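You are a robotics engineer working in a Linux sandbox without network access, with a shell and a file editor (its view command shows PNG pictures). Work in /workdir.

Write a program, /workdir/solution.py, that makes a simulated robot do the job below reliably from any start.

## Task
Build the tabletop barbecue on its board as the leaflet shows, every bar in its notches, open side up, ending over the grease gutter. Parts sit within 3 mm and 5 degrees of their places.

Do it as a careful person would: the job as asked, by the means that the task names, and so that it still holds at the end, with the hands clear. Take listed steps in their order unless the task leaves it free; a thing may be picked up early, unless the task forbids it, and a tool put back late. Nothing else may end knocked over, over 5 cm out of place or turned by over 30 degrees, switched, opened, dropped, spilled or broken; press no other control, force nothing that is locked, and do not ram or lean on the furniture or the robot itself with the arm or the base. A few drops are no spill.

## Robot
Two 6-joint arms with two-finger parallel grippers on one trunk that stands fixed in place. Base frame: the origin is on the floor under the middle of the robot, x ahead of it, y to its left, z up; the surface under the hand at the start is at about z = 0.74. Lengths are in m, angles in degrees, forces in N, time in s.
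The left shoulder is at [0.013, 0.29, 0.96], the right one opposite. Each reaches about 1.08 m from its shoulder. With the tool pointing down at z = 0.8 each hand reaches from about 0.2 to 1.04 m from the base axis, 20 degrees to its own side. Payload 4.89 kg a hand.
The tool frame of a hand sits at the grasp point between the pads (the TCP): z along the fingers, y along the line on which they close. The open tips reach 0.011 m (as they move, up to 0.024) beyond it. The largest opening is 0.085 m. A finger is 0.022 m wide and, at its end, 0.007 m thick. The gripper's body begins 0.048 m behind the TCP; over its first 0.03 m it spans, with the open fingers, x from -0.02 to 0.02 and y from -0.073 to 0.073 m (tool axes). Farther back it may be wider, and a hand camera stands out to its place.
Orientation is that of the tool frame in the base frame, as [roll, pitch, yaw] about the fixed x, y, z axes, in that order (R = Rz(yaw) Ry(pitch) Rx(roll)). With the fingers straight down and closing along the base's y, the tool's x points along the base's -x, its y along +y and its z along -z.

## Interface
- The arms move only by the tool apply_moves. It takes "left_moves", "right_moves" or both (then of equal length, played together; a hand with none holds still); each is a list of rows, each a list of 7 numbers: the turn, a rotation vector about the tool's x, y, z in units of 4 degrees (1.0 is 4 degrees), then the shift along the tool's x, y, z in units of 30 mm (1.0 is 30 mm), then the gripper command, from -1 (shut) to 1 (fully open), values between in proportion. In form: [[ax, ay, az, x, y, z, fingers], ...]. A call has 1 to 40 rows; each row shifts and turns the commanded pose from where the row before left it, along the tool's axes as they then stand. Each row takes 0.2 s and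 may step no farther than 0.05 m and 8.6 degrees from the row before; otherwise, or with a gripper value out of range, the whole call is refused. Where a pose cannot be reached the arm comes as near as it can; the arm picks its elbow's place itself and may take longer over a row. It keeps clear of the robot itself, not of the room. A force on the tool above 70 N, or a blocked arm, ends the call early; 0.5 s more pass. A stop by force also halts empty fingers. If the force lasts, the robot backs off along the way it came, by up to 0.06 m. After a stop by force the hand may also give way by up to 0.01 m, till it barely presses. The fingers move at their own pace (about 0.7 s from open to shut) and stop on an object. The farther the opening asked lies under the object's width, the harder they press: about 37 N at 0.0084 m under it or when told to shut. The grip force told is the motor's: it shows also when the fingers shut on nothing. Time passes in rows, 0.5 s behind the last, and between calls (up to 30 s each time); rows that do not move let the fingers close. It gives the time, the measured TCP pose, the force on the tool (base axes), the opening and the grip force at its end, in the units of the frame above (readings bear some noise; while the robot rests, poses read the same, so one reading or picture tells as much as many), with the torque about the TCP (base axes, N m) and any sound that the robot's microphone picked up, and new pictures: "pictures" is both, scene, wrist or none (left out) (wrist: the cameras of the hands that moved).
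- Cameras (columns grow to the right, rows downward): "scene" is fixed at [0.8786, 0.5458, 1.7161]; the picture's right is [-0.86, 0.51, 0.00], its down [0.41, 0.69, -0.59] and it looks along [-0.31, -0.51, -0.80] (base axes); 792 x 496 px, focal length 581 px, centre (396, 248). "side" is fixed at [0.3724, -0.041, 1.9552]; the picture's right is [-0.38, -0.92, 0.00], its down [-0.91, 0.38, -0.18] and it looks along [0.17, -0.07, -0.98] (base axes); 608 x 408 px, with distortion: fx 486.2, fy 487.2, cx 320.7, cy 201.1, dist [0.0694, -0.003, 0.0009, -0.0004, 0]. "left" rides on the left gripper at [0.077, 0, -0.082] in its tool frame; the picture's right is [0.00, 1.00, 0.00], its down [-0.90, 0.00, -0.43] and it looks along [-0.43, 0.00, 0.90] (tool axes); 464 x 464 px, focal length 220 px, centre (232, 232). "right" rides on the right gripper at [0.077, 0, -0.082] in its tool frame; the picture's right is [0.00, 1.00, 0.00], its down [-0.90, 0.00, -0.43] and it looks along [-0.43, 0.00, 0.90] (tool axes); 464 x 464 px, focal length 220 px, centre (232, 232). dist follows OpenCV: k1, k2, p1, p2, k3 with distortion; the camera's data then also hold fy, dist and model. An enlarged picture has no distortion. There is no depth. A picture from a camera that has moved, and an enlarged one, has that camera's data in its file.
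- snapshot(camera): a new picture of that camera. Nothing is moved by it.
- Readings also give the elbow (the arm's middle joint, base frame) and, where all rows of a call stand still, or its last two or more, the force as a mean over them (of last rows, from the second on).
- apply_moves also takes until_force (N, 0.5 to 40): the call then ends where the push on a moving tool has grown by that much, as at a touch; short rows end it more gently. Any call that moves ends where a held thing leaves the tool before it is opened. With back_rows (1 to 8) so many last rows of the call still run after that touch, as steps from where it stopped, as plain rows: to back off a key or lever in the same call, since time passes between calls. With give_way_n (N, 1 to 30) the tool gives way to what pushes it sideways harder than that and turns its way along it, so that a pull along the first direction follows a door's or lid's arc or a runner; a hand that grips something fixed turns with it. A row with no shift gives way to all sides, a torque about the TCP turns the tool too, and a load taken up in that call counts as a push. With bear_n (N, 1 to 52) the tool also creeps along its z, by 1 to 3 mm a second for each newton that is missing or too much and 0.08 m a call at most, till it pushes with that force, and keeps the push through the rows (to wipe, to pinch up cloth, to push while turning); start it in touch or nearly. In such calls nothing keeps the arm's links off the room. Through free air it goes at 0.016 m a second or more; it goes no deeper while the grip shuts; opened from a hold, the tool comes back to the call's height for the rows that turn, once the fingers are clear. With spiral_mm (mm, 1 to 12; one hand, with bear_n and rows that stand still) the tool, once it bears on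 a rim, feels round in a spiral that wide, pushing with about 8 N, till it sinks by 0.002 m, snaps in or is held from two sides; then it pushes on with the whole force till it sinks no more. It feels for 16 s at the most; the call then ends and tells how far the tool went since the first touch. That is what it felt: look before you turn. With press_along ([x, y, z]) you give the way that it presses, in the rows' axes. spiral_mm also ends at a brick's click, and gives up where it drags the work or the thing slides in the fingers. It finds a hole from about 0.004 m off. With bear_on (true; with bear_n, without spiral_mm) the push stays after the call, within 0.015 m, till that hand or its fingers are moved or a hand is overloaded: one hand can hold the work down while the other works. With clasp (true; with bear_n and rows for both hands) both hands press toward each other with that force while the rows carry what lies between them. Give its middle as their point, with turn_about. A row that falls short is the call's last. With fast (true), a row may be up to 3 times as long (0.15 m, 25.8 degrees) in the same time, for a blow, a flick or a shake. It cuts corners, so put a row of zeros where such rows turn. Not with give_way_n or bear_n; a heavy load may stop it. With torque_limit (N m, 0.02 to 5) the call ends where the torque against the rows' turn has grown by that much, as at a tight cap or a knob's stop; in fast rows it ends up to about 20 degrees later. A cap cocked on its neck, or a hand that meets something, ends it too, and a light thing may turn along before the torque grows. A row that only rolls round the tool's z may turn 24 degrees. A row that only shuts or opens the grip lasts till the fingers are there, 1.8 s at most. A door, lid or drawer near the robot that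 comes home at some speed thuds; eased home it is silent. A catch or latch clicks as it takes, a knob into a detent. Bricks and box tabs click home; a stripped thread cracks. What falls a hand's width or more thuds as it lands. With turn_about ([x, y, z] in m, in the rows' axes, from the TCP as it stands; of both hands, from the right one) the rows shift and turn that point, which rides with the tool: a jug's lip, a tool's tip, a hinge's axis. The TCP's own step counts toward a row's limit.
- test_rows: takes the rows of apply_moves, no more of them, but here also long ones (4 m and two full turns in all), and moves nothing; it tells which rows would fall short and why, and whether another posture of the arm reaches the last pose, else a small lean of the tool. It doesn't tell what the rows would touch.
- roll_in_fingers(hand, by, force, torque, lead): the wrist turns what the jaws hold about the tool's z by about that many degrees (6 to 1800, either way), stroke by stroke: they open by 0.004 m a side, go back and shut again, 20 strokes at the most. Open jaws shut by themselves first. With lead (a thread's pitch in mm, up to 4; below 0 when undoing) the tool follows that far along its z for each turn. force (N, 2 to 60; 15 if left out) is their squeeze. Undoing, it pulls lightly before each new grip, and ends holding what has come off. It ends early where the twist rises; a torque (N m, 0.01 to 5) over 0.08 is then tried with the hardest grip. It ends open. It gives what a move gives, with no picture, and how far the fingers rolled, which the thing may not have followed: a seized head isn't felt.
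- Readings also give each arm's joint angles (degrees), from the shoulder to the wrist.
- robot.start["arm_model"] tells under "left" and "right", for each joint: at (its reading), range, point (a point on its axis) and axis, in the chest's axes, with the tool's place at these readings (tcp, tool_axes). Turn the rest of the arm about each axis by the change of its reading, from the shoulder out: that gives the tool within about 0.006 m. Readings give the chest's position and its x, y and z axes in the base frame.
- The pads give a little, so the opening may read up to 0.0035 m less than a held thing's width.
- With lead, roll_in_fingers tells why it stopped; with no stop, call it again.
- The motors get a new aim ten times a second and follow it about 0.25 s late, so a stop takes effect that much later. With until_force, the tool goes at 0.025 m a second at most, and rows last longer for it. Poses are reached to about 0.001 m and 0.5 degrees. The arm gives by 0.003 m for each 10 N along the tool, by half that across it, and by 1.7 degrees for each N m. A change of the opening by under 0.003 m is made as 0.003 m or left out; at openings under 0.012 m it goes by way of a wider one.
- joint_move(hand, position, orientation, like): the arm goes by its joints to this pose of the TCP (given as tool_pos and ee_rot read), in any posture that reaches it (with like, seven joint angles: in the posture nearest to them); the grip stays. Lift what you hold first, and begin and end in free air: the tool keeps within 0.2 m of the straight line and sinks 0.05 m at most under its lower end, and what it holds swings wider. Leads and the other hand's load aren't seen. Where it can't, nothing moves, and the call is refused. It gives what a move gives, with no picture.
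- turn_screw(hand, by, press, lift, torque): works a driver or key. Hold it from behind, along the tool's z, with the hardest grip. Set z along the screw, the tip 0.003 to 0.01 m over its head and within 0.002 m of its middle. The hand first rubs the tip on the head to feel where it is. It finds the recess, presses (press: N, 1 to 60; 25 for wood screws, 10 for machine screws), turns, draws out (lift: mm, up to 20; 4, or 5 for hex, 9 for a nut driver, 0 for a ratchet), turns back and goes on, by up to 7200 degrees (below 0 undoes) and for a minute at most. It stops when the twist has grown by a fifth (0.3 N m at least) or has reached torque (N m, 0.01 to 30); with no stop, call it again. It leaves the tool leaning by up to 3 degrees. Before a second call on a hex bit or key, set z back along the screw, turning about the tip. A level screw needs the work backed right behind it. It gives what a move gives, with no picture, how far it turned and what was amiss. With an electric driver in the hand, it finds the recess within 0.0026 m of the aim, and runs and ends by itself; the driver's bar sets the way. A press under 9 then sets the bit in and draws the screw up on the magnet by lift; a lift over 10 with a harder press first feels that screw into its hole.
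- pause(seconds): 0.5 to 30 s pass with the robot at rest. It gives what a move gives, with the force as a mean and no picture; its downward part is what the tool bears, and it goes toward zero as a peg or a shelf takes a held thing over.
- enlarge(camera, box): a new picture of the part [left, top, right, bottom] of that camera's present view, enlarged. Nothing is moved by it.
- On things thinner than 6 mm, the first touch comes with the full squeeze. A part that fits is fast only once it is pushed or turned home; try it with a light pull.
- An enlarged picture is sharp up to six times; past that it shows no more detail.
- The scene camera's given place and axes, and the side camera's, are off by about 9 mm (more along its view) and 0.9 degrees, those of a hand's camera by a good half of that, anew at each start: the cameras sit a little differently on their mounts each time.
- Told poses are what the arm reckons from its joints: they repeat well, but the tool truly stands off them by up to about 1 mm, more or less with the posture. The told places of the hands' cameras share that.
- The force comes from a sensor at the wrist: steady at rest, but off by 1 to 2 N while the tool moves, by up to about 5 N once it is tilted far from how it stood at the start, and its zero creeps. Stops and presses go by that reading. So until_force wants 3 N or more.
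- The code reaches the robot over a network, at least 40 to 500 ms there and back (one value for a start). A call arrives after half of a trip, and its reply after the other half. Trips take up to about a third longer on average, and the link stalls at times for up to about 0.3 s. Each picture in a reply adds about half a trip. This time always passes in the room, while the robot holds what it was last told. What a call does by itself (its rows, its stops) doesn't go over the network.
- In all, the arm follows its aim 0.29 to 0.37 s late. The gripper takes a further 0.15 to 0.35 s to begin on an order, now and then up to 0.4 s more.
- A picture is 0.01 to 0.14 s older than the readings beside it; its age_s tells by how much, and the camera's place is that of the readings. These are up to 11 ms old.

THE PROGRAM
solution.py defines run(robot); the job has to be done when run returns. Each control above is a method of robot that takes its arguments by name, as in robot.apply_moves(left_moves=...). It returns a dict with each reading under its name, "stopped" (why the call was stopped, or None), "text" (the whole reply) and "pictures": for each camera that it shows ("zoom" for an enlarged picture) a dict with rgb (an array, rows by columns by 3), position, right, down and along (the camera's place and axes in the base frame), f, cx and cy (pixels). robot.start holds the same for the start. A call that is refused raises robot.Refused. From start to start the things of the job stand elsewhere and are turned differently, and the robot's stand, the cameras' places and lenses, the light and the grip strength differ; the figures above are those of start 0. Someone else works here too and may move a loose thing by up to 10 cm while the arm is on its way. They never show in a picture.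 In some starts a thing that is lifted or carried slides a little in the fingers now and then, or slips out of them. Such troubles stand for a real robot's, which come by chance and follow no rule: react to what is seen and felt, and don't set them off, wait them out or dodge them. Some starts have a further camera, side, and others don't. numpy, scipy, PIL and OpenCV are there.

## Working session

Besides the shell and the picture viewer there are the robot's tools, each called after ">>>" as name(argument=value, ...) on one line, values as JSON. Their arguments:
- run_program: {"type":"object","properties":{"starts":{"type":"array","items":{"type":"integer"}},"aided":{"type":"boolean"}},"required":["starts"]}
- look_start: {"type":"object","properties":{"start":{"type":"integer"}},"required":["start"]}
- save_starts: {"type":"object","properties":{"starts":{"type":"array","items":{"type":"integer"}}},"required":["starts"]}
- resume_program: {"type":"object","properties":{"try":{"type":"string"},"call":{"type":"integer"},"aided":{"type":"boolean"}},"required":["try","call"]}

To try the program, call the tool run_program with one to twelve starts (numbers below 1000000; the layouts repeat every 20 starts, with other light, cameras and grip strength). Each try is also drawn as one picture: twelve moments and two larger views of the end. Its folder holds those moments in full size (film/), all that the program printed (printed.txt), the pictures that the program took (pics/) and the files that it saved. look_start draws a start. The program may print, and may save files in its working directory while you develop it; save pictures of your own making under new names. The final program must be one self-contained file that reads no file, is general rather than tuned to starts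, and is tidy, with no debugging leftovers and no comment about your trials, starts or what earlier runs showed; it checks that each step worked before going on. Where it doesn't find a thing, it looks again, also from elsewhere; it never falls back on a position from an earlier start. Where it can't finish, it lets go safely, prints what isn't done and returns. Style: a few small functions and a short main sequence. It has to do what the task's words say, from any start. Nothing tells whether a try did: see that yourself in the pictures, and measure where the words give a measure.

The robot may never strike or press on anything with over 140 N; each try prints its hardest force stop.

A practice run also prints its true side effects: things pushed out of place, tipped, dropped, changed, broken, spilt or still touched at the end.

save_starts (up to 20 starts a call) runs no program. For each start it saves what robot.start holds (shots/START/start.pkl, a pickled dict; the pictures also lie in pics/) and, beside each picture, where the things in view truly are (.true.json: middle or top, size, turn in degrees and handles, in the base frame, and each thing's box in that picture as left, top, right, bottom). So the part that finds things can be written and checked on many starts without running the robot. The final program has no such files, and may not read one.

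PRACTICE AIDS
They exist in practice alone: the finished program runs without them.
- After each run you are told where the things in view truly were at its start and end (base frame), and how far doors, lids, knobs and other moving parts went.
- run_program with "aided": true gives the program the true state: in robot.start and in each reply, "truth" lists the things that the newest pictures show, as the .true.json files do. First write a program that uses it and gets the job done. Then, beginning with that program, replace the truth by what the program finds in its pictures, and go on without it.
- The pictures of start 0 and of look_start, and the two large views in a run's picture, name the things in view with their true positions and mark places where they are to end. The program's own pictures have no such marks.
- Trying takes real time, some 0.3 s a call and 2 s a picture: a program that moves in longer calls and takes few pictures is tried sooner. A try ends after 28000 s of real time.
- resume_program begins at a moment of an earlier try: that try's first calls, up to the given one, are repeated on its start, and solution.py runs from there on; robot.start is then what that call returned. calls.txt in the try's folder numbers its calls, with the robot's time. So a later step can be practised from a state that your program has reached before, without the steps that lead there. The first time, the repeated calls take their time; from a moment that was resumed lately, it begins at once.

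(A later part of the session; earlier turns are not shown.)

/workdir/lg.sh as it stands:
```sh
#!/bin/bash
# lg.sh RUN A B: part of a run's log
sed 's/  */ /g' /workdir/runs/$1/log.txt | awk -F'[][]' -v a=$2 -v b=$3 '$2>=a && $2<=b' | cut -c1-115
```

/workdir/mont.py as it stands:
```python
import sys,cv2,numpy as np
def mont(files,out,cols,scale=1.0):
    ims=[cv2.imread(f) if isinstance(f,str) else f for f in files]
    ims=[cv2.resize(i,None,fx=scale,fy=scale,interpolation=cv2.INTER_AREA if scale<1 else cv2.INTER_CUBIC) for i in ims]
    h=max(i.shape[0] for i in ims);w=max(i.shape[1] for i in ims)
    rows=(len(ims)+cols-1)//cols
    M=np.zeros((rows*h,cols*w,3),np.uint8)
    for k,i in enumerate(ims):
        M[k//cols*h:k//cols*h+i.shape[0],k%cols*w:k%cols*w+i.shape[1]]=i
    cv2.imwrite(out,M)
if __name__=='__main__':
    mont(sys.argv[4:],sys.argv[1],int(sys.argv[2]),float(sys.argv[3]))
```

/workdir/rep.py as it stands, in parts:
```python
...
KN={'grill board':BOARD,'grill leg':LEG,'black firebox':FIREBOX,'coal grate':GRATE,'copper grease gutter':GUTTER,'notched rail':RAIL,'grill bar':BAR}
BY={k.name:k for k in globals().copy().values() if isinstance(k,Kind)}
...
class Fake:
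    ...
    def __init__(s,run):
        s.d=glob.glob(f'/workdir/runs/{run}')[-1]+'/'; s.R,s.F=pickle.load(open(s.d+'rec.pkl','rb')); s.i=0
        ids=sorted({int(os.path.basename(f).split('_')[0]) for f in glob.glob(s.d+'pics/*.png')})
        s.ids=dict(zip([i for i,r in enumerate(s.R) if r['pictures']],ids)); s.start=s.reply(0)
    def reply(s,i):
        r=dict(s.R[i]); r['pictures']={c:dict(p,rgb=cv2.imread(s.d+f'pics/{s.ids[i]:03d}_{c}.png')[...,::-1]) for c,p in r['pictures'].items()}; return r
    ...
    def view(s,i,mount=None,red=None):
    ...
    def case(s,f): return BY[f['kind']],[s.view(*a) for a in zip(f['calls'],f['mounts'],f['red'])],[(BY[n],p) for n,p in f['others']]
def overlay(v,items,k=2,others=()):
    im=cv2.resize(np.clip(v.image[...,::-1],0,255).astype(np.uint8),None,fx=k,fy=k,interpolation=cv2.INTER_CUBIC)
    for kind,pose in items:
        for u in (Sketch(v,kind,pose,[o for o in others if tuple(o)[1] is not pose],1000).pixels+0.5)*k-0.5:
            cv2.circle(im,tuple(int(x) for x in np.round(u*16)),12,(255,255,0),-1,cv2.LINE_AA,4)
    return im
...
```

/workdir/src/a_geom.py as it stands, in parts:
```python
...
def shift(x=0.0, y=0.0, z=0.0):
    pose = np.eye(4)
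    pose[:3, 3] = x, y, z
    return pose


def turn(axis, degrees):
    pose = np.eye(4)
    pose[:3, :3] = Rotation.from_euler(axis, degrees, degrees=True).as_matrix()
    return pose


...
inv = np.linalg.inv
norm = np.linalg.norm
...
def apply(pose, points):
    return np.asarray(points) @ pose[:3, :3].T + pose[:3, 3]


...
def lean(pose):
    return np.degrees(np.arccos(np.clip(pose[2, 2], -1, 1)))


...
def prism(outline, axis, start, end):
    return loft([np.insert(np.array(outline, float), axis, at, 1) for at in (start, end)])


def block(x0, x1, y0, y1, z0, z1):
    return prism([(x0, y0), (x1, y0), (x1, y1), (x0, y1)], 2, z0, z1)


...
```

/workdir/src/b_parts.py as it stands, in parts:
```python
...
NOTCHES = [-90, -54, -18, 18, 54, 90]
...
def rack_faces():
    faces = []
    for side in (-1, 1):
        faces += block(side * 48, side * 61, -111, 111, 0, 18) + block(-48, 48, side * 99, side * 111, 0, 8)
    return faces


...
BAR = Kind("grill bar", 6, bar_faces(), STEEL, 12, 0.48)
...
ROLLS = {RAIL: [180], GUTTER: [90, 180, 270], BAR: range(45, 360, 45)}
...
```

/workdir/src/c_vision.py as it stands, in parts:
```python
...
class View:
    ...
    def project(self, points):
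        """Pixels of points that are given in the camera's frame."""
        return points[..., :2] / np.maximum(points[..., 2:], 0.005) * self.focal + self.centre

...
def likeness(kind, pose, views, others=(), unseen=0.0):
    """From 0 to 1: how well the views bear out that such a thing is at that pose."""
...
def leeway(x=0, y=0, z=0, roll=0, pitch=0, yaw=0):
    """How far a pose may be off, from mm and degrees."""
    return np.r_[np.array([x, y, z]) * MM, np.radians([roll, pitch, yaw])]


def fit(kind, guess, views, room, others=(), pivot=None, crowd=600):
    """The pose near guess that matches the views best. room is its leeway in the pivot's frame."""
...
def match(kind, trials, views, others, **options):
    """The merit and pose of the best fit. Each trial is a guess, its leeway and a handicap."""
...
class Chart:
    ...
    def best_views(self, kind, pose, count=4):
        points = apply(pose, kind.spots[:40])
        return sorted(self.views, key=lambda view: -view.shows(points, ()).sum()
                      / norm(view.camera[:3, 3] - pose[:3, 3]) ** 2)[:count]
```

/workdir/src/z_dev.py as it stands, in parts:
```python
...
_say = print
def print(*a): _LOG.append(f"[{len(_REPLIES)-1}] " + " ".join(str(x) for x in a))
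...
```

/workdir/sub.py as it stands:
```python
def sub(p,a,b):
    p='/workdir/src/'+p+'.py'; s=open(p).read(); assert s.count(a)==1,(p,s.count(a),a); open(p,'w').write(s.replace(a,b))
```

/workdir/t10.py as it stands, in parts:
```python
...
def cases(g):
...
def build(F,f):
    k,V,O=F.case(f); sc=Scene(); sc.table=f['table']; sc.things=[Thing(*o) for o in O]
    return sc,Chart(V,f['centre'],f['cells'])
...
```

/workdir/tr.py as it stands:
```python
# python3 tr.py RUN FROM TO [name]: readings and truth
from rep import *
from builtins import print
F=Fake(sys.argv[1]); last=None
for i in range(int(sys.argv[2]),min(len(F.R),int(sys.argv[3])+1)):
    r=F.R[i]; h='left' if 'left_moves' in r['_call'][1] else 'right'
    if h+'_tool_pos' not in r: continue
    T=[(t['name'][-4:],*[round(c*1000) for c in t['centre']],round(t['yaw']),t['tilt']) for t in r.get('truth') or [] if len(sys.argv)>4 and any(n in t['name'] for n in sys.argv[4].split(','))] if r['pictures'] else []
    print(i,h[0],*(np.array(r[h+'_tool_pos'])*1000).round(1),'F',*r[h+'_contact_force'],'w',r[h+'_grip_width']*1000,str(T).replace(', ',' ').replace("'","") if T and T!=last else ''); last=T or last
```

View /workdir/v/a.png

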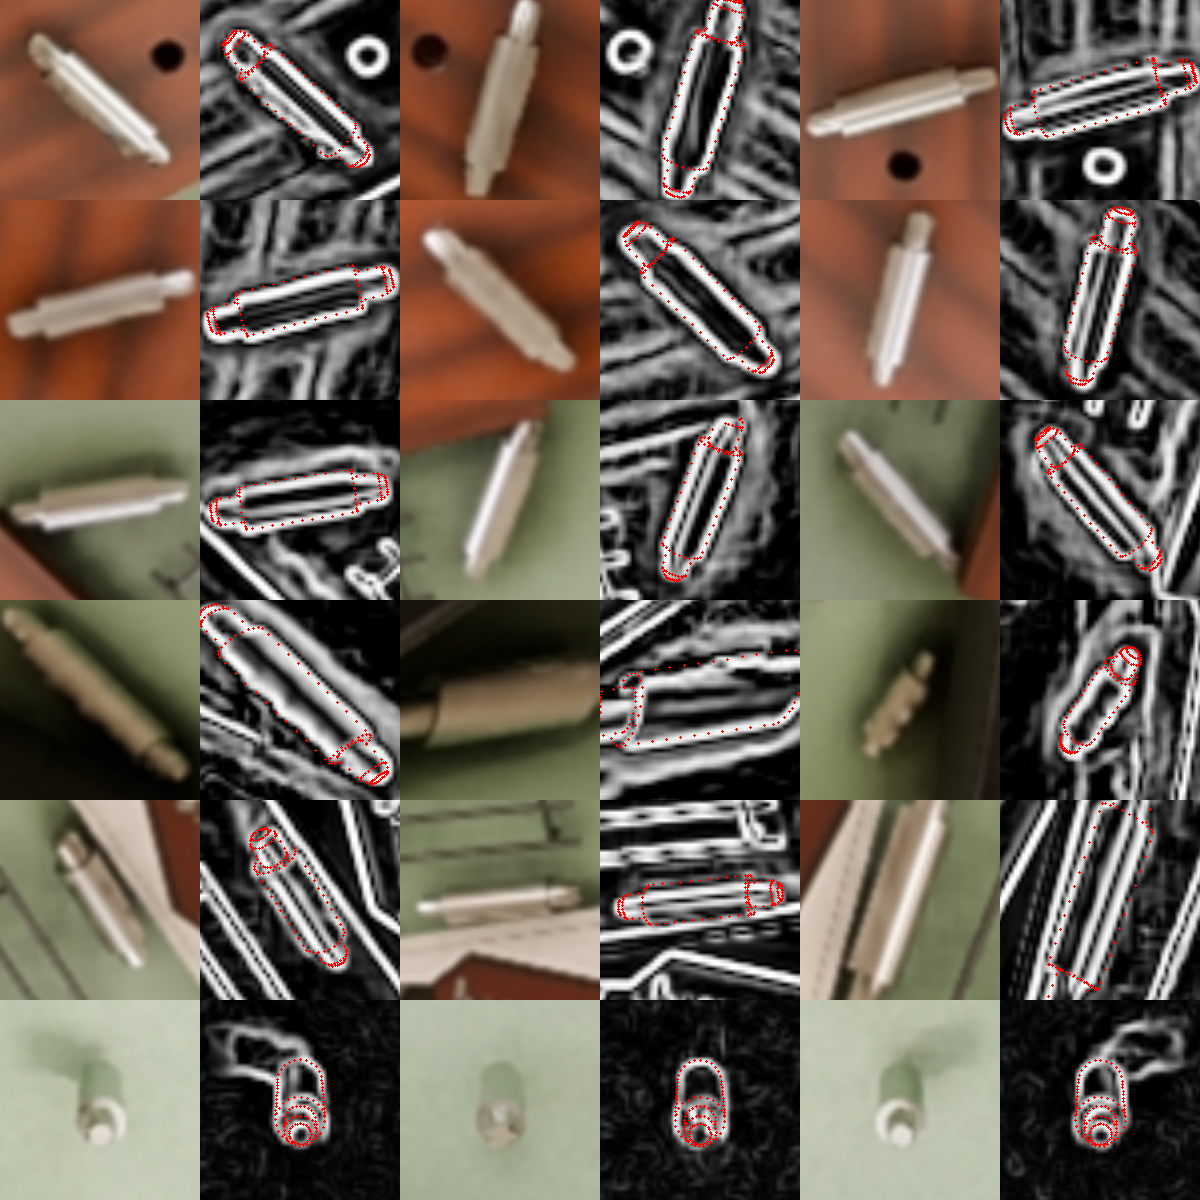

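```bash
cd /workdir && cat > pic.py <<'EOF'
# python3 pic.py COLS RUN:CALL ... -> v/a.png (calls without a picture are skipped)
from rep import *
ims=[]
for a in sys.argv[2:]:
    r,cs=a.split(':'); F=Fake(r)
    for c in cs.split(','):
        P=list(F.reply(int(c))['pictures'].values())
        if not P: continue
        im=P[0]['rgb'][...,::-1].copy(); cv2.putText(im,f'{r}:{c}',(5,455),0,0.6,(0,255,255),2); ims.append(im)
mont(ims,'v/a.png',int(sys.argv[1]))
EOF
cat rep.py t10.py; python3 pic.py 2 013_start0:196,197,199,201,202
```

```text
# offline replay helpers: python3 rep.py RUN
import os,sys,glob
os.environ['OMP_NUM_THREADS']=os.environ['OPENBLAS_NUM_THREADS']='1'
for _f in sorted(glob.glob('/workdir/src/[a-z]_*.py')): exec(compile(open(_f).read(),_f,'exec'))
import types
cv2.setNumThreads(1)
from mont import mont
KN={'grill board':BOARD,'grill leg':LEG,'black firebox':FIREBOX,'coal grate':GRATE,'copper grease gutter':GUTTER,'notched rail':RAIL,'grill bar':BAR}
BY={k.name:k for k in globals().copy().values() if isinstance(k,Kind)}
class End(BaseException): pass
class Fake:
    class Refused(Exception): pass
    def __init__(s,run):
        s.d=glob.glob(f'/workdir/runs/{run}')[-1]+'/'; s.R,s.F=pickle.load(open(s.d+'rec.pkl','rb')); s.i=0
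        ids=sorted({int(os.path.basename(f).split('_')[0]) for f in glob.glob(s.d+'pics/*.png')})
        s.ids=dict(zip([i for i,r in enumerate(s.R) if r['pictures']],ids)); s.start=s.reply(0)
    def reply(s,i):
        r=dict(s.R[i]); r['pictures']={c:dict(p,rgb=cv2.imread(s.d+f'pics/{s.ids[i]:03d}_{c}.png')[...,::-1]) for c,p in r['pictures'].items()}; return r
    def __getattr__(s,name):
        def f(**k):
            s.i+=1
            if s.i>=len(s.R) or s.R[s.i]['_call'][0]!=name or set(k)!=set(s.R[s.i]['_call'][1]): raise End(s.i)
            return s.reply(s.i)
        return f
    def view(s,i,mount=None,red=None):
        while not s.R[i]['pictures']: i-=1
        r=s.reply(i); c=list(r['pictures'])[0]; j=i
        h=c if c!='zoom' else r['_call'][1]['camera']
        while h+'_tool_pos' not in s.R[j]: j-=1
        if mount is None:
            for f in s.F:
                for cc,m,rd in zip(f['calls'],f['mounts'],f['red']):
                    if h in s.R[cc]['pictures']: mount,red=m,rd
        q=s.R[j]; H={k:types.SimpleNamespace(mount=MOUNT if mount is None else mount,table_redness=red or 0,pose=shift(*q[k+'_tool_pos'])@turn('xyz',q[k+'_ee_rot']),width=q[k+'_grip_width']) for k in ('left','right')}
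        H[h].partner=H['left' if h=='right' else 'right']; return View(r['pictures'][c],H[h])
    def case(s,f): return BY[f['kind']],[s.view(*a) for a in zip(f['calls'],f['mounts'],f['red'])],[(BY[n],p) for n,p in f['others']]
def overlay(v,items,k=2,others=()):
    im=cv2.resize(np.clip(v.image[...,::-1],0,255).astype(np.uint8),None,fx=k,fy=k,interpolation=cv2.INTER_CUBIC)
    for kind,pose in items:
        for u in (Sketch(v,kind,pose,[o for o in others if tuple(o)[1] is not pose],1000).pixels+0.5)*k-0.5:
            cv2.circle(im,tuple(int(x) for x in np.round(u*16)),12,(255,255,0),-1,cv2.LINE_AA,4)
    return im
if __name__=='__main__':
    try: _run(_Rec(Fake(sys.argv[1])))
    except End as e: print('replay ends',e)
    except Exception: print(traceback.format_exc())
    _say('\n'.join(_LOG))
# recorded searches for fallen parts against truth: python3 t10.py 'RUNGLOB' [-v]
from rep import *
from builtins import print
def cases(g):
  for d in sorted(glob.glob('runs/'+g)):
    F=Fake(d[5:])
    for f in F.F:
        if 'disc' not in f['o']: continue
        k=BY[f['kind']]; known=[(p@k.middle)[:3,3] for n,p in f['others'] if n==k.name]
        T={tuple(t['centre']):t for c in f['calls'] for t in F.R[c].get('truth') or [] if KN.get(t['name']) is k}
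        miss=[t for c,t in T.items() if min([norm(c-x) for x in known]+[9])>0.008]
        if len(known)<k.count: yield d[5:],F,f,k,miss
def build(F,f):
    k,V,O=F.case(f); sc=Scene(); sc.table=f['table']; sc.things=[Thing(*o) for o in O]
    return sc,Chart(V,f['centre'],f['cells'])
if __name__=='__main__':
  for run,F,f,k,miss in cases(sys.argv[1]):
    if len(sys.argv)>2 and str(max(f['calls'])) not in sys.argv[2:]: continue
    sc,ch=build(F,f); h,so=SOCKETS.get(k,(None,[])); t0=time.time()
    S=list(sc.weigh(ch,sc.examine(ch,k,[t.pose@x for t in sc.every(h) for x in so],4,k is LEG)))
    E=list(sc.weigh(ch,sc.examine(ch,k,sc.guesses(ch,k,True),7,True)))
    def show(E,others):
        E=[e for e in sorted(E,key=lambda e:-e[0]) if not any(overlap(e[1],o) for o in others)]
        return ' '.join(f"{m*100:.0f}/{likeness(*t,ch.best_views(*t),sc.things)*100:.0f}"+(f'*{lean(t.pose):.0f}' if min([norm(t.centre-u['centre']) for u in miss]+[9])<0.012 else '') for m,t in E[:4])
    print(run[4:],max(f['calls']),k.name[-4:],[(t['tilt'],round(100*norm(np.array(t['centre'][:2])-f['centre']))) for t in miss],'sock',show(S,sc.every(k)),'free',show(E,sc.things),f'{time.time()-t0:.0f}s')
```

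View /workdir/v/a.png

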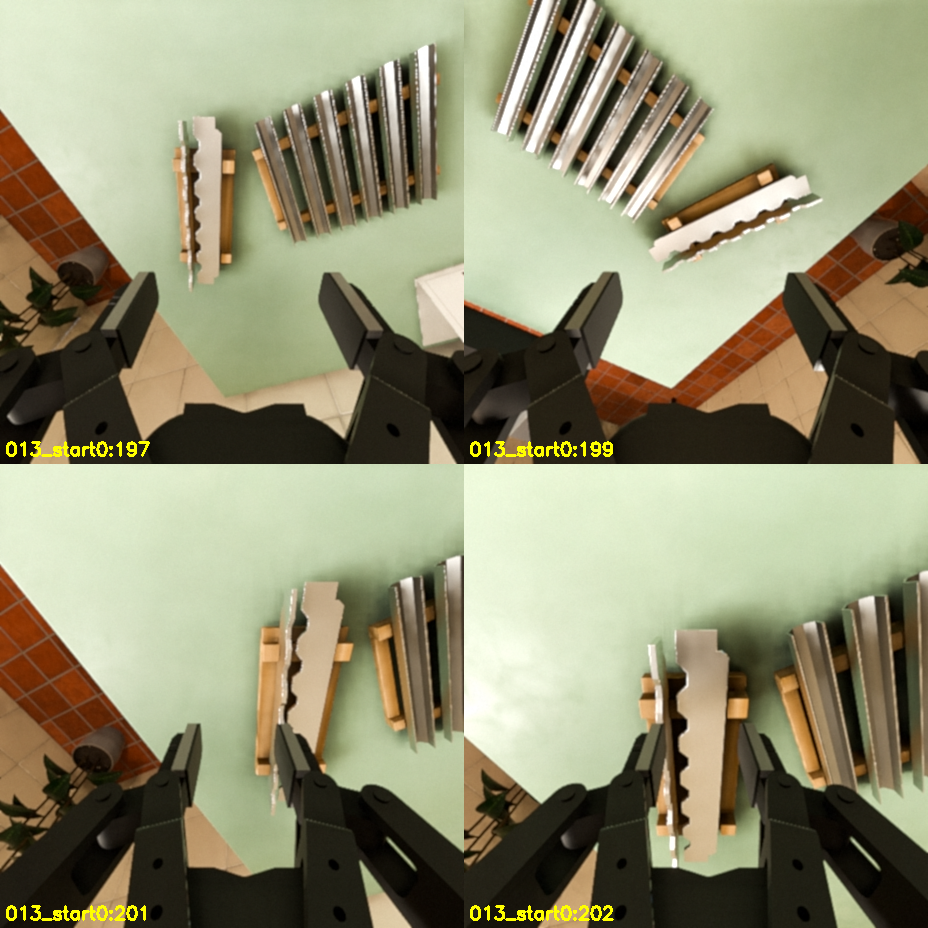

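```bash
cd /workdir && ./lg.sh 013_start2 331 355; python3 tr.py 013_start2 338 344 bar | cut -c1-260; python3 pic.py 2 013_start2:338,340,342,343
```

```text
[331] NOTE DROP grill bar [ 0.582 -0.344 0.946]
[331] Trouble: dropped on purpose
[340] fit bar rack True [0.69, 0.71, 0.68] [0.3 0.9 0. ] [0. 0. 0.1]
[340] found grill bar [ 0.57 -0.36 0.75] -26 90 0.74
[340] NOTE plan grill bar [('right', 2.3, 16), ('left', 0.0, 20)]
[343] fit grill bar True [0.79, 0.66] [ 1.8 -6.8 -4.3] [-1.35e+02 1.00e-01 1.00e-01]
[343] NOTE plan grill bar None
[343] Trouble: it is not clear how the grill bar lies
[350] fit bar rack True [0.67, 0.72, 0.68] [-0. 0.5 0. ] [ 0. 0. -0.]
[350] found grill bar [ 0.57 -0.36 0.75] -26 90 0.72
[350] NOTE plan grill bar [('right', 2.3, 16), ('left', 0.0, 20)]
[354] fit grill bar True [0.79, 0.65] [ 3.5 -7.4 -4.3] [-1.35e+02 1.00e-01 3.00e-01]
[354] NOTE plan grill bar None
[354] Trouble: it is not clear how the grill bar lies
338 r 562.2 -342.1 980.1 F -0.3 1.6 -0.7 w 85.1 [( bar 548 100 877 -89 2) ( bar 548 65 877 -89 2) ( bar 550 28 877 -89 2) ( bar 551 -9 877 -89 2) ( bar 571 -358 761 -116 37) ( bar 627 -593 748 -63 0)]
339 r 589.9 -362.7 979.9 F -0.2 1.5 0.1 w 85.1 
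340 r 589.9 -362.7 979.9 F -0.5 1.1 -0.4 w 85.1 
341 r 589.9 -362.7 979.9 F -0.3 1.1 -0.1 w 23.099999999999998 
342 r 448.2 -377.5 865.4 F -0.1 0.7 0.4 w 23.099999999999998 
343 r 508.0 -329.5 810.3 F -0.3 1.4 0.3 w 23.099999999999998 
344 r 580.8 -374.9 979.4 F -0.2 1.4 -0.2 w 23.099999999999998 
```

View /workdir/v/a.png

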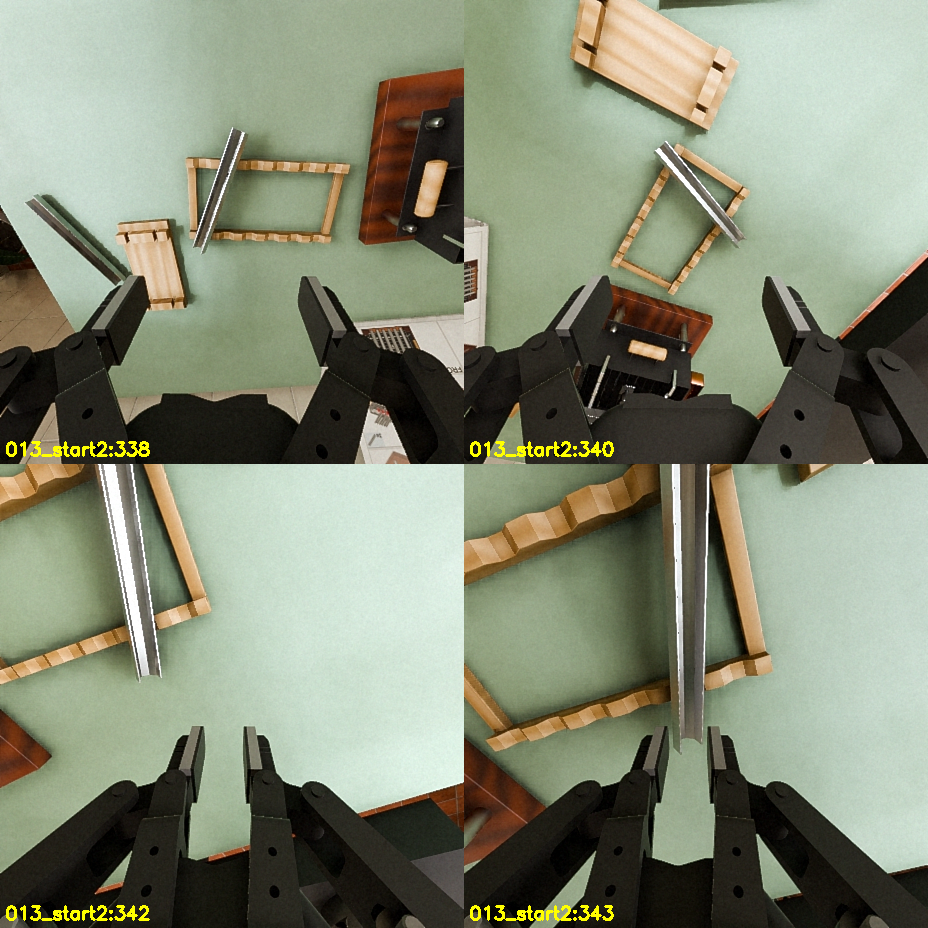

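```bash
cd /workdir && cat > t11.py <<'EOF'
# roll sweep around the truth for recorded searches: python3 t11.py 'RUNGLOB' [calls]
from t10 import *
for run,F,f,k,miss in cases(sys.argv[1]):
    if k not in ROLLS or (len(sys.argv)>2 and str(max(f['calls'])) not in sys.argv[2:]): continue
    sc,ch=build(F,f)
    for t in miss:
        if norm(np.array(t['centre'][:2])-f['centre'])>0.2: continue
        fr=shift(*t['centre'])@turn('z',t['yaw']+90*(k is BAR)); out=[]; t0=time.time()
        for r in range(0,360,30):
            g=fr@turn('x',r)@inv(k.middle); V=ch.best_views(k,g)
            m,p=match(k,[(g,leeway(8,8,14,15,5,4),0)],V,sc.things,pivot=fr)
            out.append((m,p))
        out.sort(key=lambda o:-o[0])
        print(run[4:],max(f['calls']),k.name[-4:],'tilt',t['tilt'],' '.join(f"{m*100:.0f}:{lean(p):.0f}/{((p@k.middle)[2,3]-t['centre'][2])*1000:.0f}" for m,p in out[:6]),f'{time.time()-t0:.1f}s')
EOF
python3 t11.py '013_*'; python3 t10.py 013_start2 340
```

```text
start0 141 tter tilt 0 51:7/-1 41:23/-1 39:19/3 39:81/-5 38:85/-5 37:95/-5 1.7s
start0 158 tter tilt 0 53:1/1 47:17/-1 43:79/-6 43:14/1 42:86/-7 36:105/-10 2.1s
start0 199 rail tilt 90 75:88/1 73:93/1 69:81/1 50:54/-5 49:124/-8 42:171/-14 2.1s
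start0 211 rail tilt 90 73:96/1 72:89/1 69:83/1 54:119/-6 50:56/-5 44:168/-7 1.9s
start0 223 rail tilt 90 70:122/-5 70:99/0 68:91/1 60:79/0 58:161/-11 56:53/-7 1.7s
start0 223 rail tilt 0 50:179/-3 48:175/-2 44:1/1 41:162/-3 33:18/1 21:32/2 1.6s
start0 235 rail tilt 90 71:89/1 71:96/1 68:83/1 56:118/-6 52:163/-10 50:57/-3 1.8s
start0 247 rail tilt 90 70:96/1 68:83/0 68:89/1 55:117/-5 55:168/-17 50:57/-6 1.9s
start2 226 rail tilt 0 48:171/2 46:166/-6 41:7/1 37:160/-2 28:20/0 22:136/-2 2.0s
start2 307  bar tilt 0 58:3/1 53:31/5 50:46/4 49:176/9 48:104/-3 47:43/3 1.8s
start2 340  bar tilt 37 67:4/-7 66:33/1 64:25/-7 62:89/-9 60:81/-9 56:104/-5 1.7s
start2 350  bar tilt 37 70:4/-8 68:33/1 64:24/-7 59:92/-9 59:154/-12 58:80/-9 1.5s
start2 361  bar tilt 37 69:33/1 69:3/-8 64:92/-9 63:23/-7 62:65/-1 58:154/-10 1.6s
start2 372  bar tilt 37 68:33/1 65:10/1 65:92/-8 65:24/-7 64:64/-1 59:49/-6 1.4s
start2 383  bar tilt 37 71:33/2 69:5/-8 63:92/-8 63:24/-7 62:64/-1 60:154/-10 1.7s
start3 168 rail tilt 5 61:177/-2 59:6/0 58:5/0 43:164/-1 42:160/-1 39:17/2 2.0s
start3 200 rail tilt 0 60:180/-3 58:0/1 50:6/0 45:165/-1 39:152/-2 36:148/-3 2.2s
start3 249  bar tilt 0 73:3/0 62:29/-1 60:42/3 54:174/6 52:156/-0 51:71/4 1.8s
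start3 297  bar tilt 0 74:2/-0 64:31/-0 64:28/1 57:159/-1 56:169/2 54:74/-5 1.7s
start3 329  bar tilt 0 74:4/1 63:36/1 63:28/1 56:62/-1 56:104/-1 55:151/-2 1.8s
start5 225 rail tilt 0 64:175/-2 64:173/-2 58:0/-0 54:8/0 45:160/-2 32:28/2 2.1s
start5 258 rail tilt 92 74:93/1 63:107/1 49:75/-2 41:129/-6 32:50/-6 26:173/-5 2.1s
start5 342  bar tilt 2 57:5/2 50:35/4 46:39/-7 43:67/-13 43:104/2 42:175/9 2.3s
start2 340  bar [(37, 2)] sock  free 81/74*90 73/74*90 70/66*45 70/64*180 13s
```

```bash
cd /workdir && cat > t12.py <<'EOF'
# roll sweep around the truth for recorded approach fits: python3 t12.py 'RUNGLOB' [calls]
from t10 import *
for d in sorted(glob.glob('runs/'+sys.argv[1])):
  F=Fake(d[5:]); prev=None
  for f in F.F:
    k=BY[f['kind']]
    if 'disc' in f['o']: prev=f
    if f['o'] or k not in ROLLS or len(f['calls'])!=2 or not prev or max(f['calls'])-max(prev['calls'])>6: continue
    if len(sys.argv)>2 and str(max(f['calls'])) not in sys.argv[2:]: continue
    k,V,O=F.case(f); c=(f['guess']@k.middle)[:3,3]
    t=min((t for c_ in f['calls'] for t in F.R[c_]['truth'] if KN.get(t['name']) is k),key=lambda t:norm(t['centre']-c))
    fr=shift(*t['centre'])@turn('z',t['yaw']+90*(k is BAR))
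    for VV in (V,V+F.case(prev)[1][:3]):
        out=[match(k,[(fr@turn('x',r)@inv(k.middle),leeway(8,8,14,15,5,4),0)],VV,O,pivot=fr) for r in range(0,360,30)]
        out.sort(key=lambda o:-o[0])
        print(d[9:],max(f['calls']),len(VV),k.name[-4:],'tilt',t['tilt'],' '.join(f"{m*100:.0f}:{lean(p):.0f}/{((p@k.middle)[2,3]-t['centre'][2])*1000:.0f}" for m,p in out[:5]))
EOF
python3 t12.py '013_*'
```

```text
start0 144 2 tter tilt 0 38:2/-0 34:89/-1 30:22/-1 29:92/-2 27:29/-4
start0 144 5 tter tilt 0 41:1/-0 37:13/1 34:27/-5 34:88/-2 31:169/-2
start0 161 2 tter tilt 0 41:2/1 30:19/3 26:30/-5 26:109/3 25:93/-0
start0 161 5 tter tilt 0 46:0/-0 35:19/1 33:14/-1 32:86/-1 32:105/-0
start0 202 2 rail tilt 90 59:101/2 58:93/1 47:126/-8 41:75/-2 22:168/-2
start0 202 5 rail tilt 90 68:88/1 68:91/1 67:93/1 48:121/-6 43:54/-6
start0 214 2 rail tilt 0 41:1/1 37:179/2 34:162/3 22:20/3 13:147/-3
start0 214 5 rail tilt 0 46:0/1 44:179/1 36:163/-4 32:10/1 22:147/-4
start0 226 2 rail tilt 90 61:87/1 61:92/1 52:101/2 41:127/-6 25:38/-9
start0 226 5 rail tilt 90 62:92/1 62:97/0 62:90/1 50:122/-6 35:50/-6
start0 238 2 rail tilt 90 58:93/1 54:101/-1 45:126/-6 43:77/-1 23:169/-2
start0 238 5 rail tilt 90 65:95/1 64:93/2 63:88/2 49:120/-5 44:60/-4
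start2 229 2 rail tilt 0 58:1/1 47:178/-1 32:155/6 27:9/0 25:26/3
start2 229 5 rail tilt 0 52:1/1 46:179/-1 28:151/1 25:160/-3 20:20/1
start2 310 2  bar tilt 0 62:1/0 51:40/2 46:146/-14 44:51/-3 43:44/2
start2 310 5  bar tilt 0 62:2/1 48:41/3 47:43/2 47:44/2 40:179/6
start2 343 2  bar tilt 37 66:36/1 53:9/-0 43:33/-2 42:83/3 41:74/2
start2 343 5  bar tilt 37 69:35/0 59:10/-0 47:23/-2 45:84/2 45:72/-14
start2 354 2  bar tilt 37 67:36/0 53:9/-1 47:85/-2 42:73/-18 39:138/-1
start2 354 5  bar tilt 37 69:35/-0 60:10/0 46:84/2 44:73/1 44:41/-1
start2 365 2  bar tilt 37 67:36/1 53:9/0 42:74/2 42:33/-2 41:85/-1
start2 365 5  bar tilt 37 70:35/1 60:9/0 46:84/2 44:85/-0 43:74/2
start2 376 2  bar tilt 37 67:36/1 54:9/1 45:85/1 42:33/-2 41:86/2
start2 376 5  bar tilt 37 71:35/1 60:9/0 46:85/2 46:82/3 44:81/3
start3 171 2 rail tilt 5 63:5/-0 50:177/-4 29:13/-2 22:153/2 21:156/-1
start3 171 5 rail tilt 5 61:5/-0 51:176/-2 45:10/-0 40:163/-3 31:159/-2
start3 203 2 rail tilt 0 61:0/-0 46:179/-2 36:154/-0 20:126/-25 20:158/1
start3 203 5 rail tilt 0 59:0/0 53:179/-3 37:152/-2 31:14/1 29:26/2
start3 252 2  bar tilt 0 70:1/0 59:42/0 48:44/0 48:48/-1 42:143/3
start3 252 5  bar tilt 0 72:1/0 61:42/1 53:42/3 53:43/3 45:148/-14
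start3 300 2  bar tilt 0 73:0/0 57:27/1 47:46/1 46:42/2 45:145/-13
start3 300 5  bar tilt 0 73:0/0 60:28/1 56:44/2 54:42/2 45:143/-13
start3 332 2  bar tilt 0 72:0/0 56:42/-0 54:44/-2 47:142/-14 47:42/2
start3 332 5  bar tilt 0 73:0/0 60:27/-0 53:43/3 45:157/-14 44:148/-11
start5 228 2 rail tilt 0 65:0/-0 49:178/-3 34:164/-1 22:21/-0 18:153/2
start5 228 5 rail tilt 0 63:0/-0 60:179/-3 48:8/0 42:166/-1 32:161/-2
start5 280 2 rail tilt 92 51:62/-7 51:90/-6 48:104/-6 38:50/-8 26:132/-10
start5 280 5 rail tilt 92 51:62/-7 51:90/-6 48:104/-6 38:50/-8 26:132/-10
start5 345 2  bar tilt 2 62:5/-0 54:29/-0 51:42/1 49:128/-16 45:68/-12
start5 345 5  bar tilt 2 58:5/-2 53:43/3 51:36/4 46:69/-12 45:144/-14
start5 431 2  bar tilt 0 69:1/1 54:26/1 47:43/-1 46:141/-14 42:49/-3
start5 431 5  bar tilt 0 67:1/1 53:26/1 52:45/0 44:141/-15 43:43/-3
```

```bash
cd /workdir && cp -r src src_v3 && cat t1.py t9.py && cat > ov.py <<'EOF'
# python3 ov.py RUN CALL kinds... : overlay of the things known at the next recorded fit
from rep import *
F=Fake(sys.argv[1]); ims=[]
for c in sys.argv[2].split(','):
    c=int(c); f=next(f for f in F.F if max(f['calls'])>=c and 'disc' in f['o']); k,V,O=F.case(f); v=F.view(c)
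    items=[(kk,fit(kk,p,V,leeway(3,3,yaw=1),[o for o in O if o[1] is not p])) for kk,p in O if any(n in kk.name for n in sys.argv[3:])]
    for kk,p in items:
        im=overlay(v,[(kk,p)],5); u=v.project(apply(inv(v.camera)@p,kk.corners)).mean(0)*5
        ims.append(cv2.resize(cv2.getRectSubPix(im,(900,900),tuple(map(float,u))),(600,600),interpolation=cv2.INTER_AREA)); _say(kk.name,likeness(kk,p,[v]))
mont(ims,'v/a.png',2)
EOF
python3 - <<'EOF'
from sub import sub
sub('b_parts','''def rack_faces():
    faces = []
    for side in (-1, 1):
        faces += block(side * 48, side * 61, -111, 111, 0, 18) + block(-48, 48, side * 99, side * 111, 0, 8)
    return faces


def stand_faces():
    return block(-88, 88, -40, 40, 0, 12) + block(-78, -62, -40, 40, 12, 26) + block(62, 78, -40, 40, 12, 26)
''','''def rack_faces():
    faces, outline = [], notched([(111, 0), (111, 18)], 6)
    for side in (-1, 1):
        faces += prism(outline, 0, side * 48, side * 61) + block(-48, 48, side * 99, side * 111, 0, 8)
    return faces


def stand_faces():
    faces = block(-88, 88, -40, 40, 0, 12)
    for x, span in itertools.product((-70, 70), ((-40, -25), (-19, 19), (25, 40))):
        faces += block(x - 8, x + 8, *span, 12, 26)
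    return faces
''')
sub('b_parts','''def rail_faces():
    half = [(105, 0), (109, 4), (109, 8.5), (122, 8.5), (122, 34)]
    for x in NOTCHES[:2:-1]:
        half += [(x + 11.5, 34), (x + 4.7, 27), (x - 4.7, 27), (x - 11.5, 34)]
    return prism(half + [(-x, z) for x, z in half[::-1]], 1, -2, 2)
''','''def notched(end, depth):
    """The outline of a strip with six notches in its top, from the outline of one of its ends."""
    half, top = list(end), end[-1][1]
    for x in NOTCHES[:2:-1]:
        half += [(x + 4.5 + depth, top), (x + 4.7, top - depth), (x - 4.7, top - depth), (x - 4.5 - depth, top)]
    return half + [(-x, z) for x, z in half[::-1]]


def rail_faces():
    return prism(notched([(105, 0), (109, 4), (109, 8.5), (122, 8.5), (122, 34)], 7), 1, -2, 2)
''')
EOF
python3 ov.py 013_start2 338,340 rack stand
```

```text
from t2 import *
for s in sys.argv[1:]:
    truth,V=setup(s); t0=time.time(); sc=Scene(); sc.things=[Thing(*truth[0])]
    ch=Chart(V); sc.table=ch.table_top()
    for kind in KINDS: sc.discover(ch,kind)
    def e(k,p):
        r=err(k,p,truth); return '%.0f/%.0f'%(norm(r[0]),r[1])+('L%.0f'%lean(p) if lean(p)>0.1 else '') if len(r[0])==3 else 'ok'
    print(s,' | '.join(k.name[-5:]+' '+' '.join(e(*t) for t in sc.every(k)) for k in KINDS),sc.table.min(0).round(2),sc.table.max(0).round(2),round(time.time()-t0))
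t=sc.every(BAR)[0]; sc.things.remove(t); t0=time.time(); sc.discover(Chart(ch.best_views(*t),t.pose[:2,3],(240,240)),BAR,True); print(e(*sc.things[-1]),time.time()-t0)
from rep import *
from builtins import print
def feats(k,p,V,O):
    out=[]
    for s in sketches_of(k,p,V,O,2000):
        v=s.view; seen=inv(v.camera)@p; eye=inv(seen)[:3,3]
        runs=s.along*np.minimum(s.weights/np.median(k.rarity),4*MM*v.focal/seen[2,3])[:,None]/2
        lines=np.ones(v.size[::-1],np.uint8); cv2.polylines(lines,np.rint(np.stack([s.pixels-runs,s.pixels+runs],1)).astype(np.int32),False,0)
        D=cv2.distanceTransform(lines,cv2.DIST_L2,3)
        face=(unit(eye-k.spots)*k.spot_normals).sum(1); ok=face>0; ok[ok]=v.shows(apply(p,k.spots[ok]),[(k,p),*O])
        px=v.project(apply(seen,k.spots[ok]))[None]; e=sample(v.edges.max(0),px)[0]/255; d=sample(D,px)[0]; w=face[ok]
        out.append([s.weights.sum(),s.support(p[None],1)[0,0],s.support(p[None],0)[0,0],(e*w*(d>1.8)).sum()/w.sum(),(e*w*(d>1.8)).sum()/(e*w).sum()])
    out=np.array(out); return np.average(out[:,1:],0,out[:,0])
def go(run,lo,hi,kinds):
  F=Fake(run); out=[]
  for f in F.F:
    if BY[f['kind']] not in kinds or 'pivot' in f['o'] or not lo<=max(f['calls'])<=hi: continue
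    k,V,O=F.case(f); g=f['guess']; sc=[]
    for a in (0,45,-45,90,-90,180) if k is BAR else (0,90,-90,180):
        p=g@k.middle@turn('x',a)@inv(k.middle)
        p=fit(k,p,V,leeway(6,5,5,0,1,4),O,pivot=level_frame(k,g)); sc.append([lean(p),*feats(k,p,V,O)])
    c=max(f['calls']); T=[t['tilt'] for t in F.R[c].get('truth') or [] if KN.get(t['name']) is k and norm(t['centre']-(g@k.middle)[:3,3])<0.015]
    if T: D.append((run,c,k.name,T[0],np.array(sc)))
if __name__=='__main__':
  D=[]
  go('011_start18',230,324,[BAR,GUTTER]); go('011_start14',130,200,[GUTTER]); go('011_start7',0,999,[BAR,GUTTER]); go('011_start1',0,999,[BAR,GUTTER])
  for name,fn in dict(l1=lambda s:s[:,1],l0=lambda s:s[:,2],c=lambda s:s[:,1]-s[:,3],c2=lambda s:s[:,2]-2*s[:,3],r=lambda s:s[:,1]*(1-s[:,4]),r0=lambda s:s[:,2]*(1-s[:,4])).items():
    M=collections.defaultdict(list)
    for run,c,k,t,s in D:
        v=fn(s); good=abs(s[:,0]-t)<20; M[k[-3:],t>20].append(round(100*(v[good].max()-v[~good].max())))
    print(name,{k:(sorted(m)[:5],np.median(m)) for k,m in M.items()})Traceback (most recent call last):
  File "/workdir/ov.py", line 9, in <module>
    ims.append(cv2.resize(cv2.getRectSubPix(im,(900,900),tuple(map(float,u))),(600,600),interpolation=cv2.INTER_AREA)); _say(kk.name,likeness(kk,p,[v]))
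                                                                                                                        ^^^^
NameError: name '_say' is not defined
```

View /workdir/v/a.png

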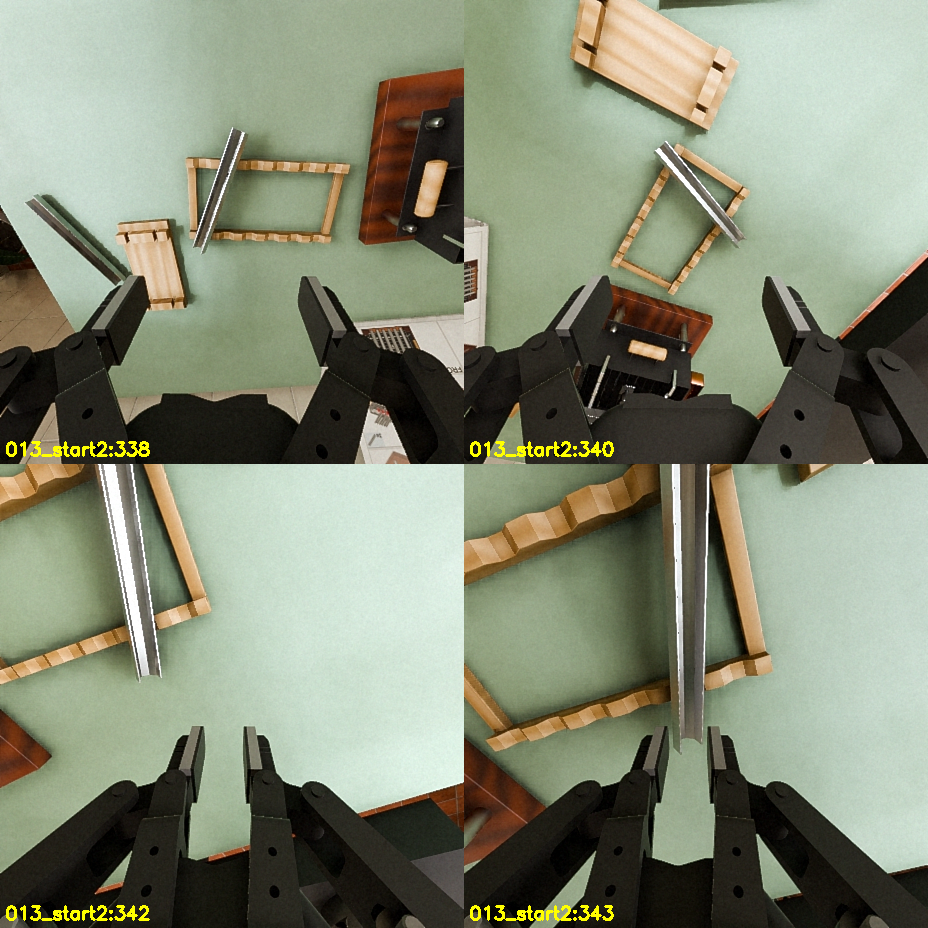

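```bash
cd /workdir && sed -i 's/^from rep import \*/from rep import *\nfrom builtins import print/; s/_say/print/' ov.py && python3 ov.py 013_start2 338,340 rack stand && grep -c notched src/b_parts.py
```

```text
rail stand 0.5827507713575898
bar rack 0.6076140352264897
rail stand 0.7752008286535086
bar rack 0.6136472895291674
4
```

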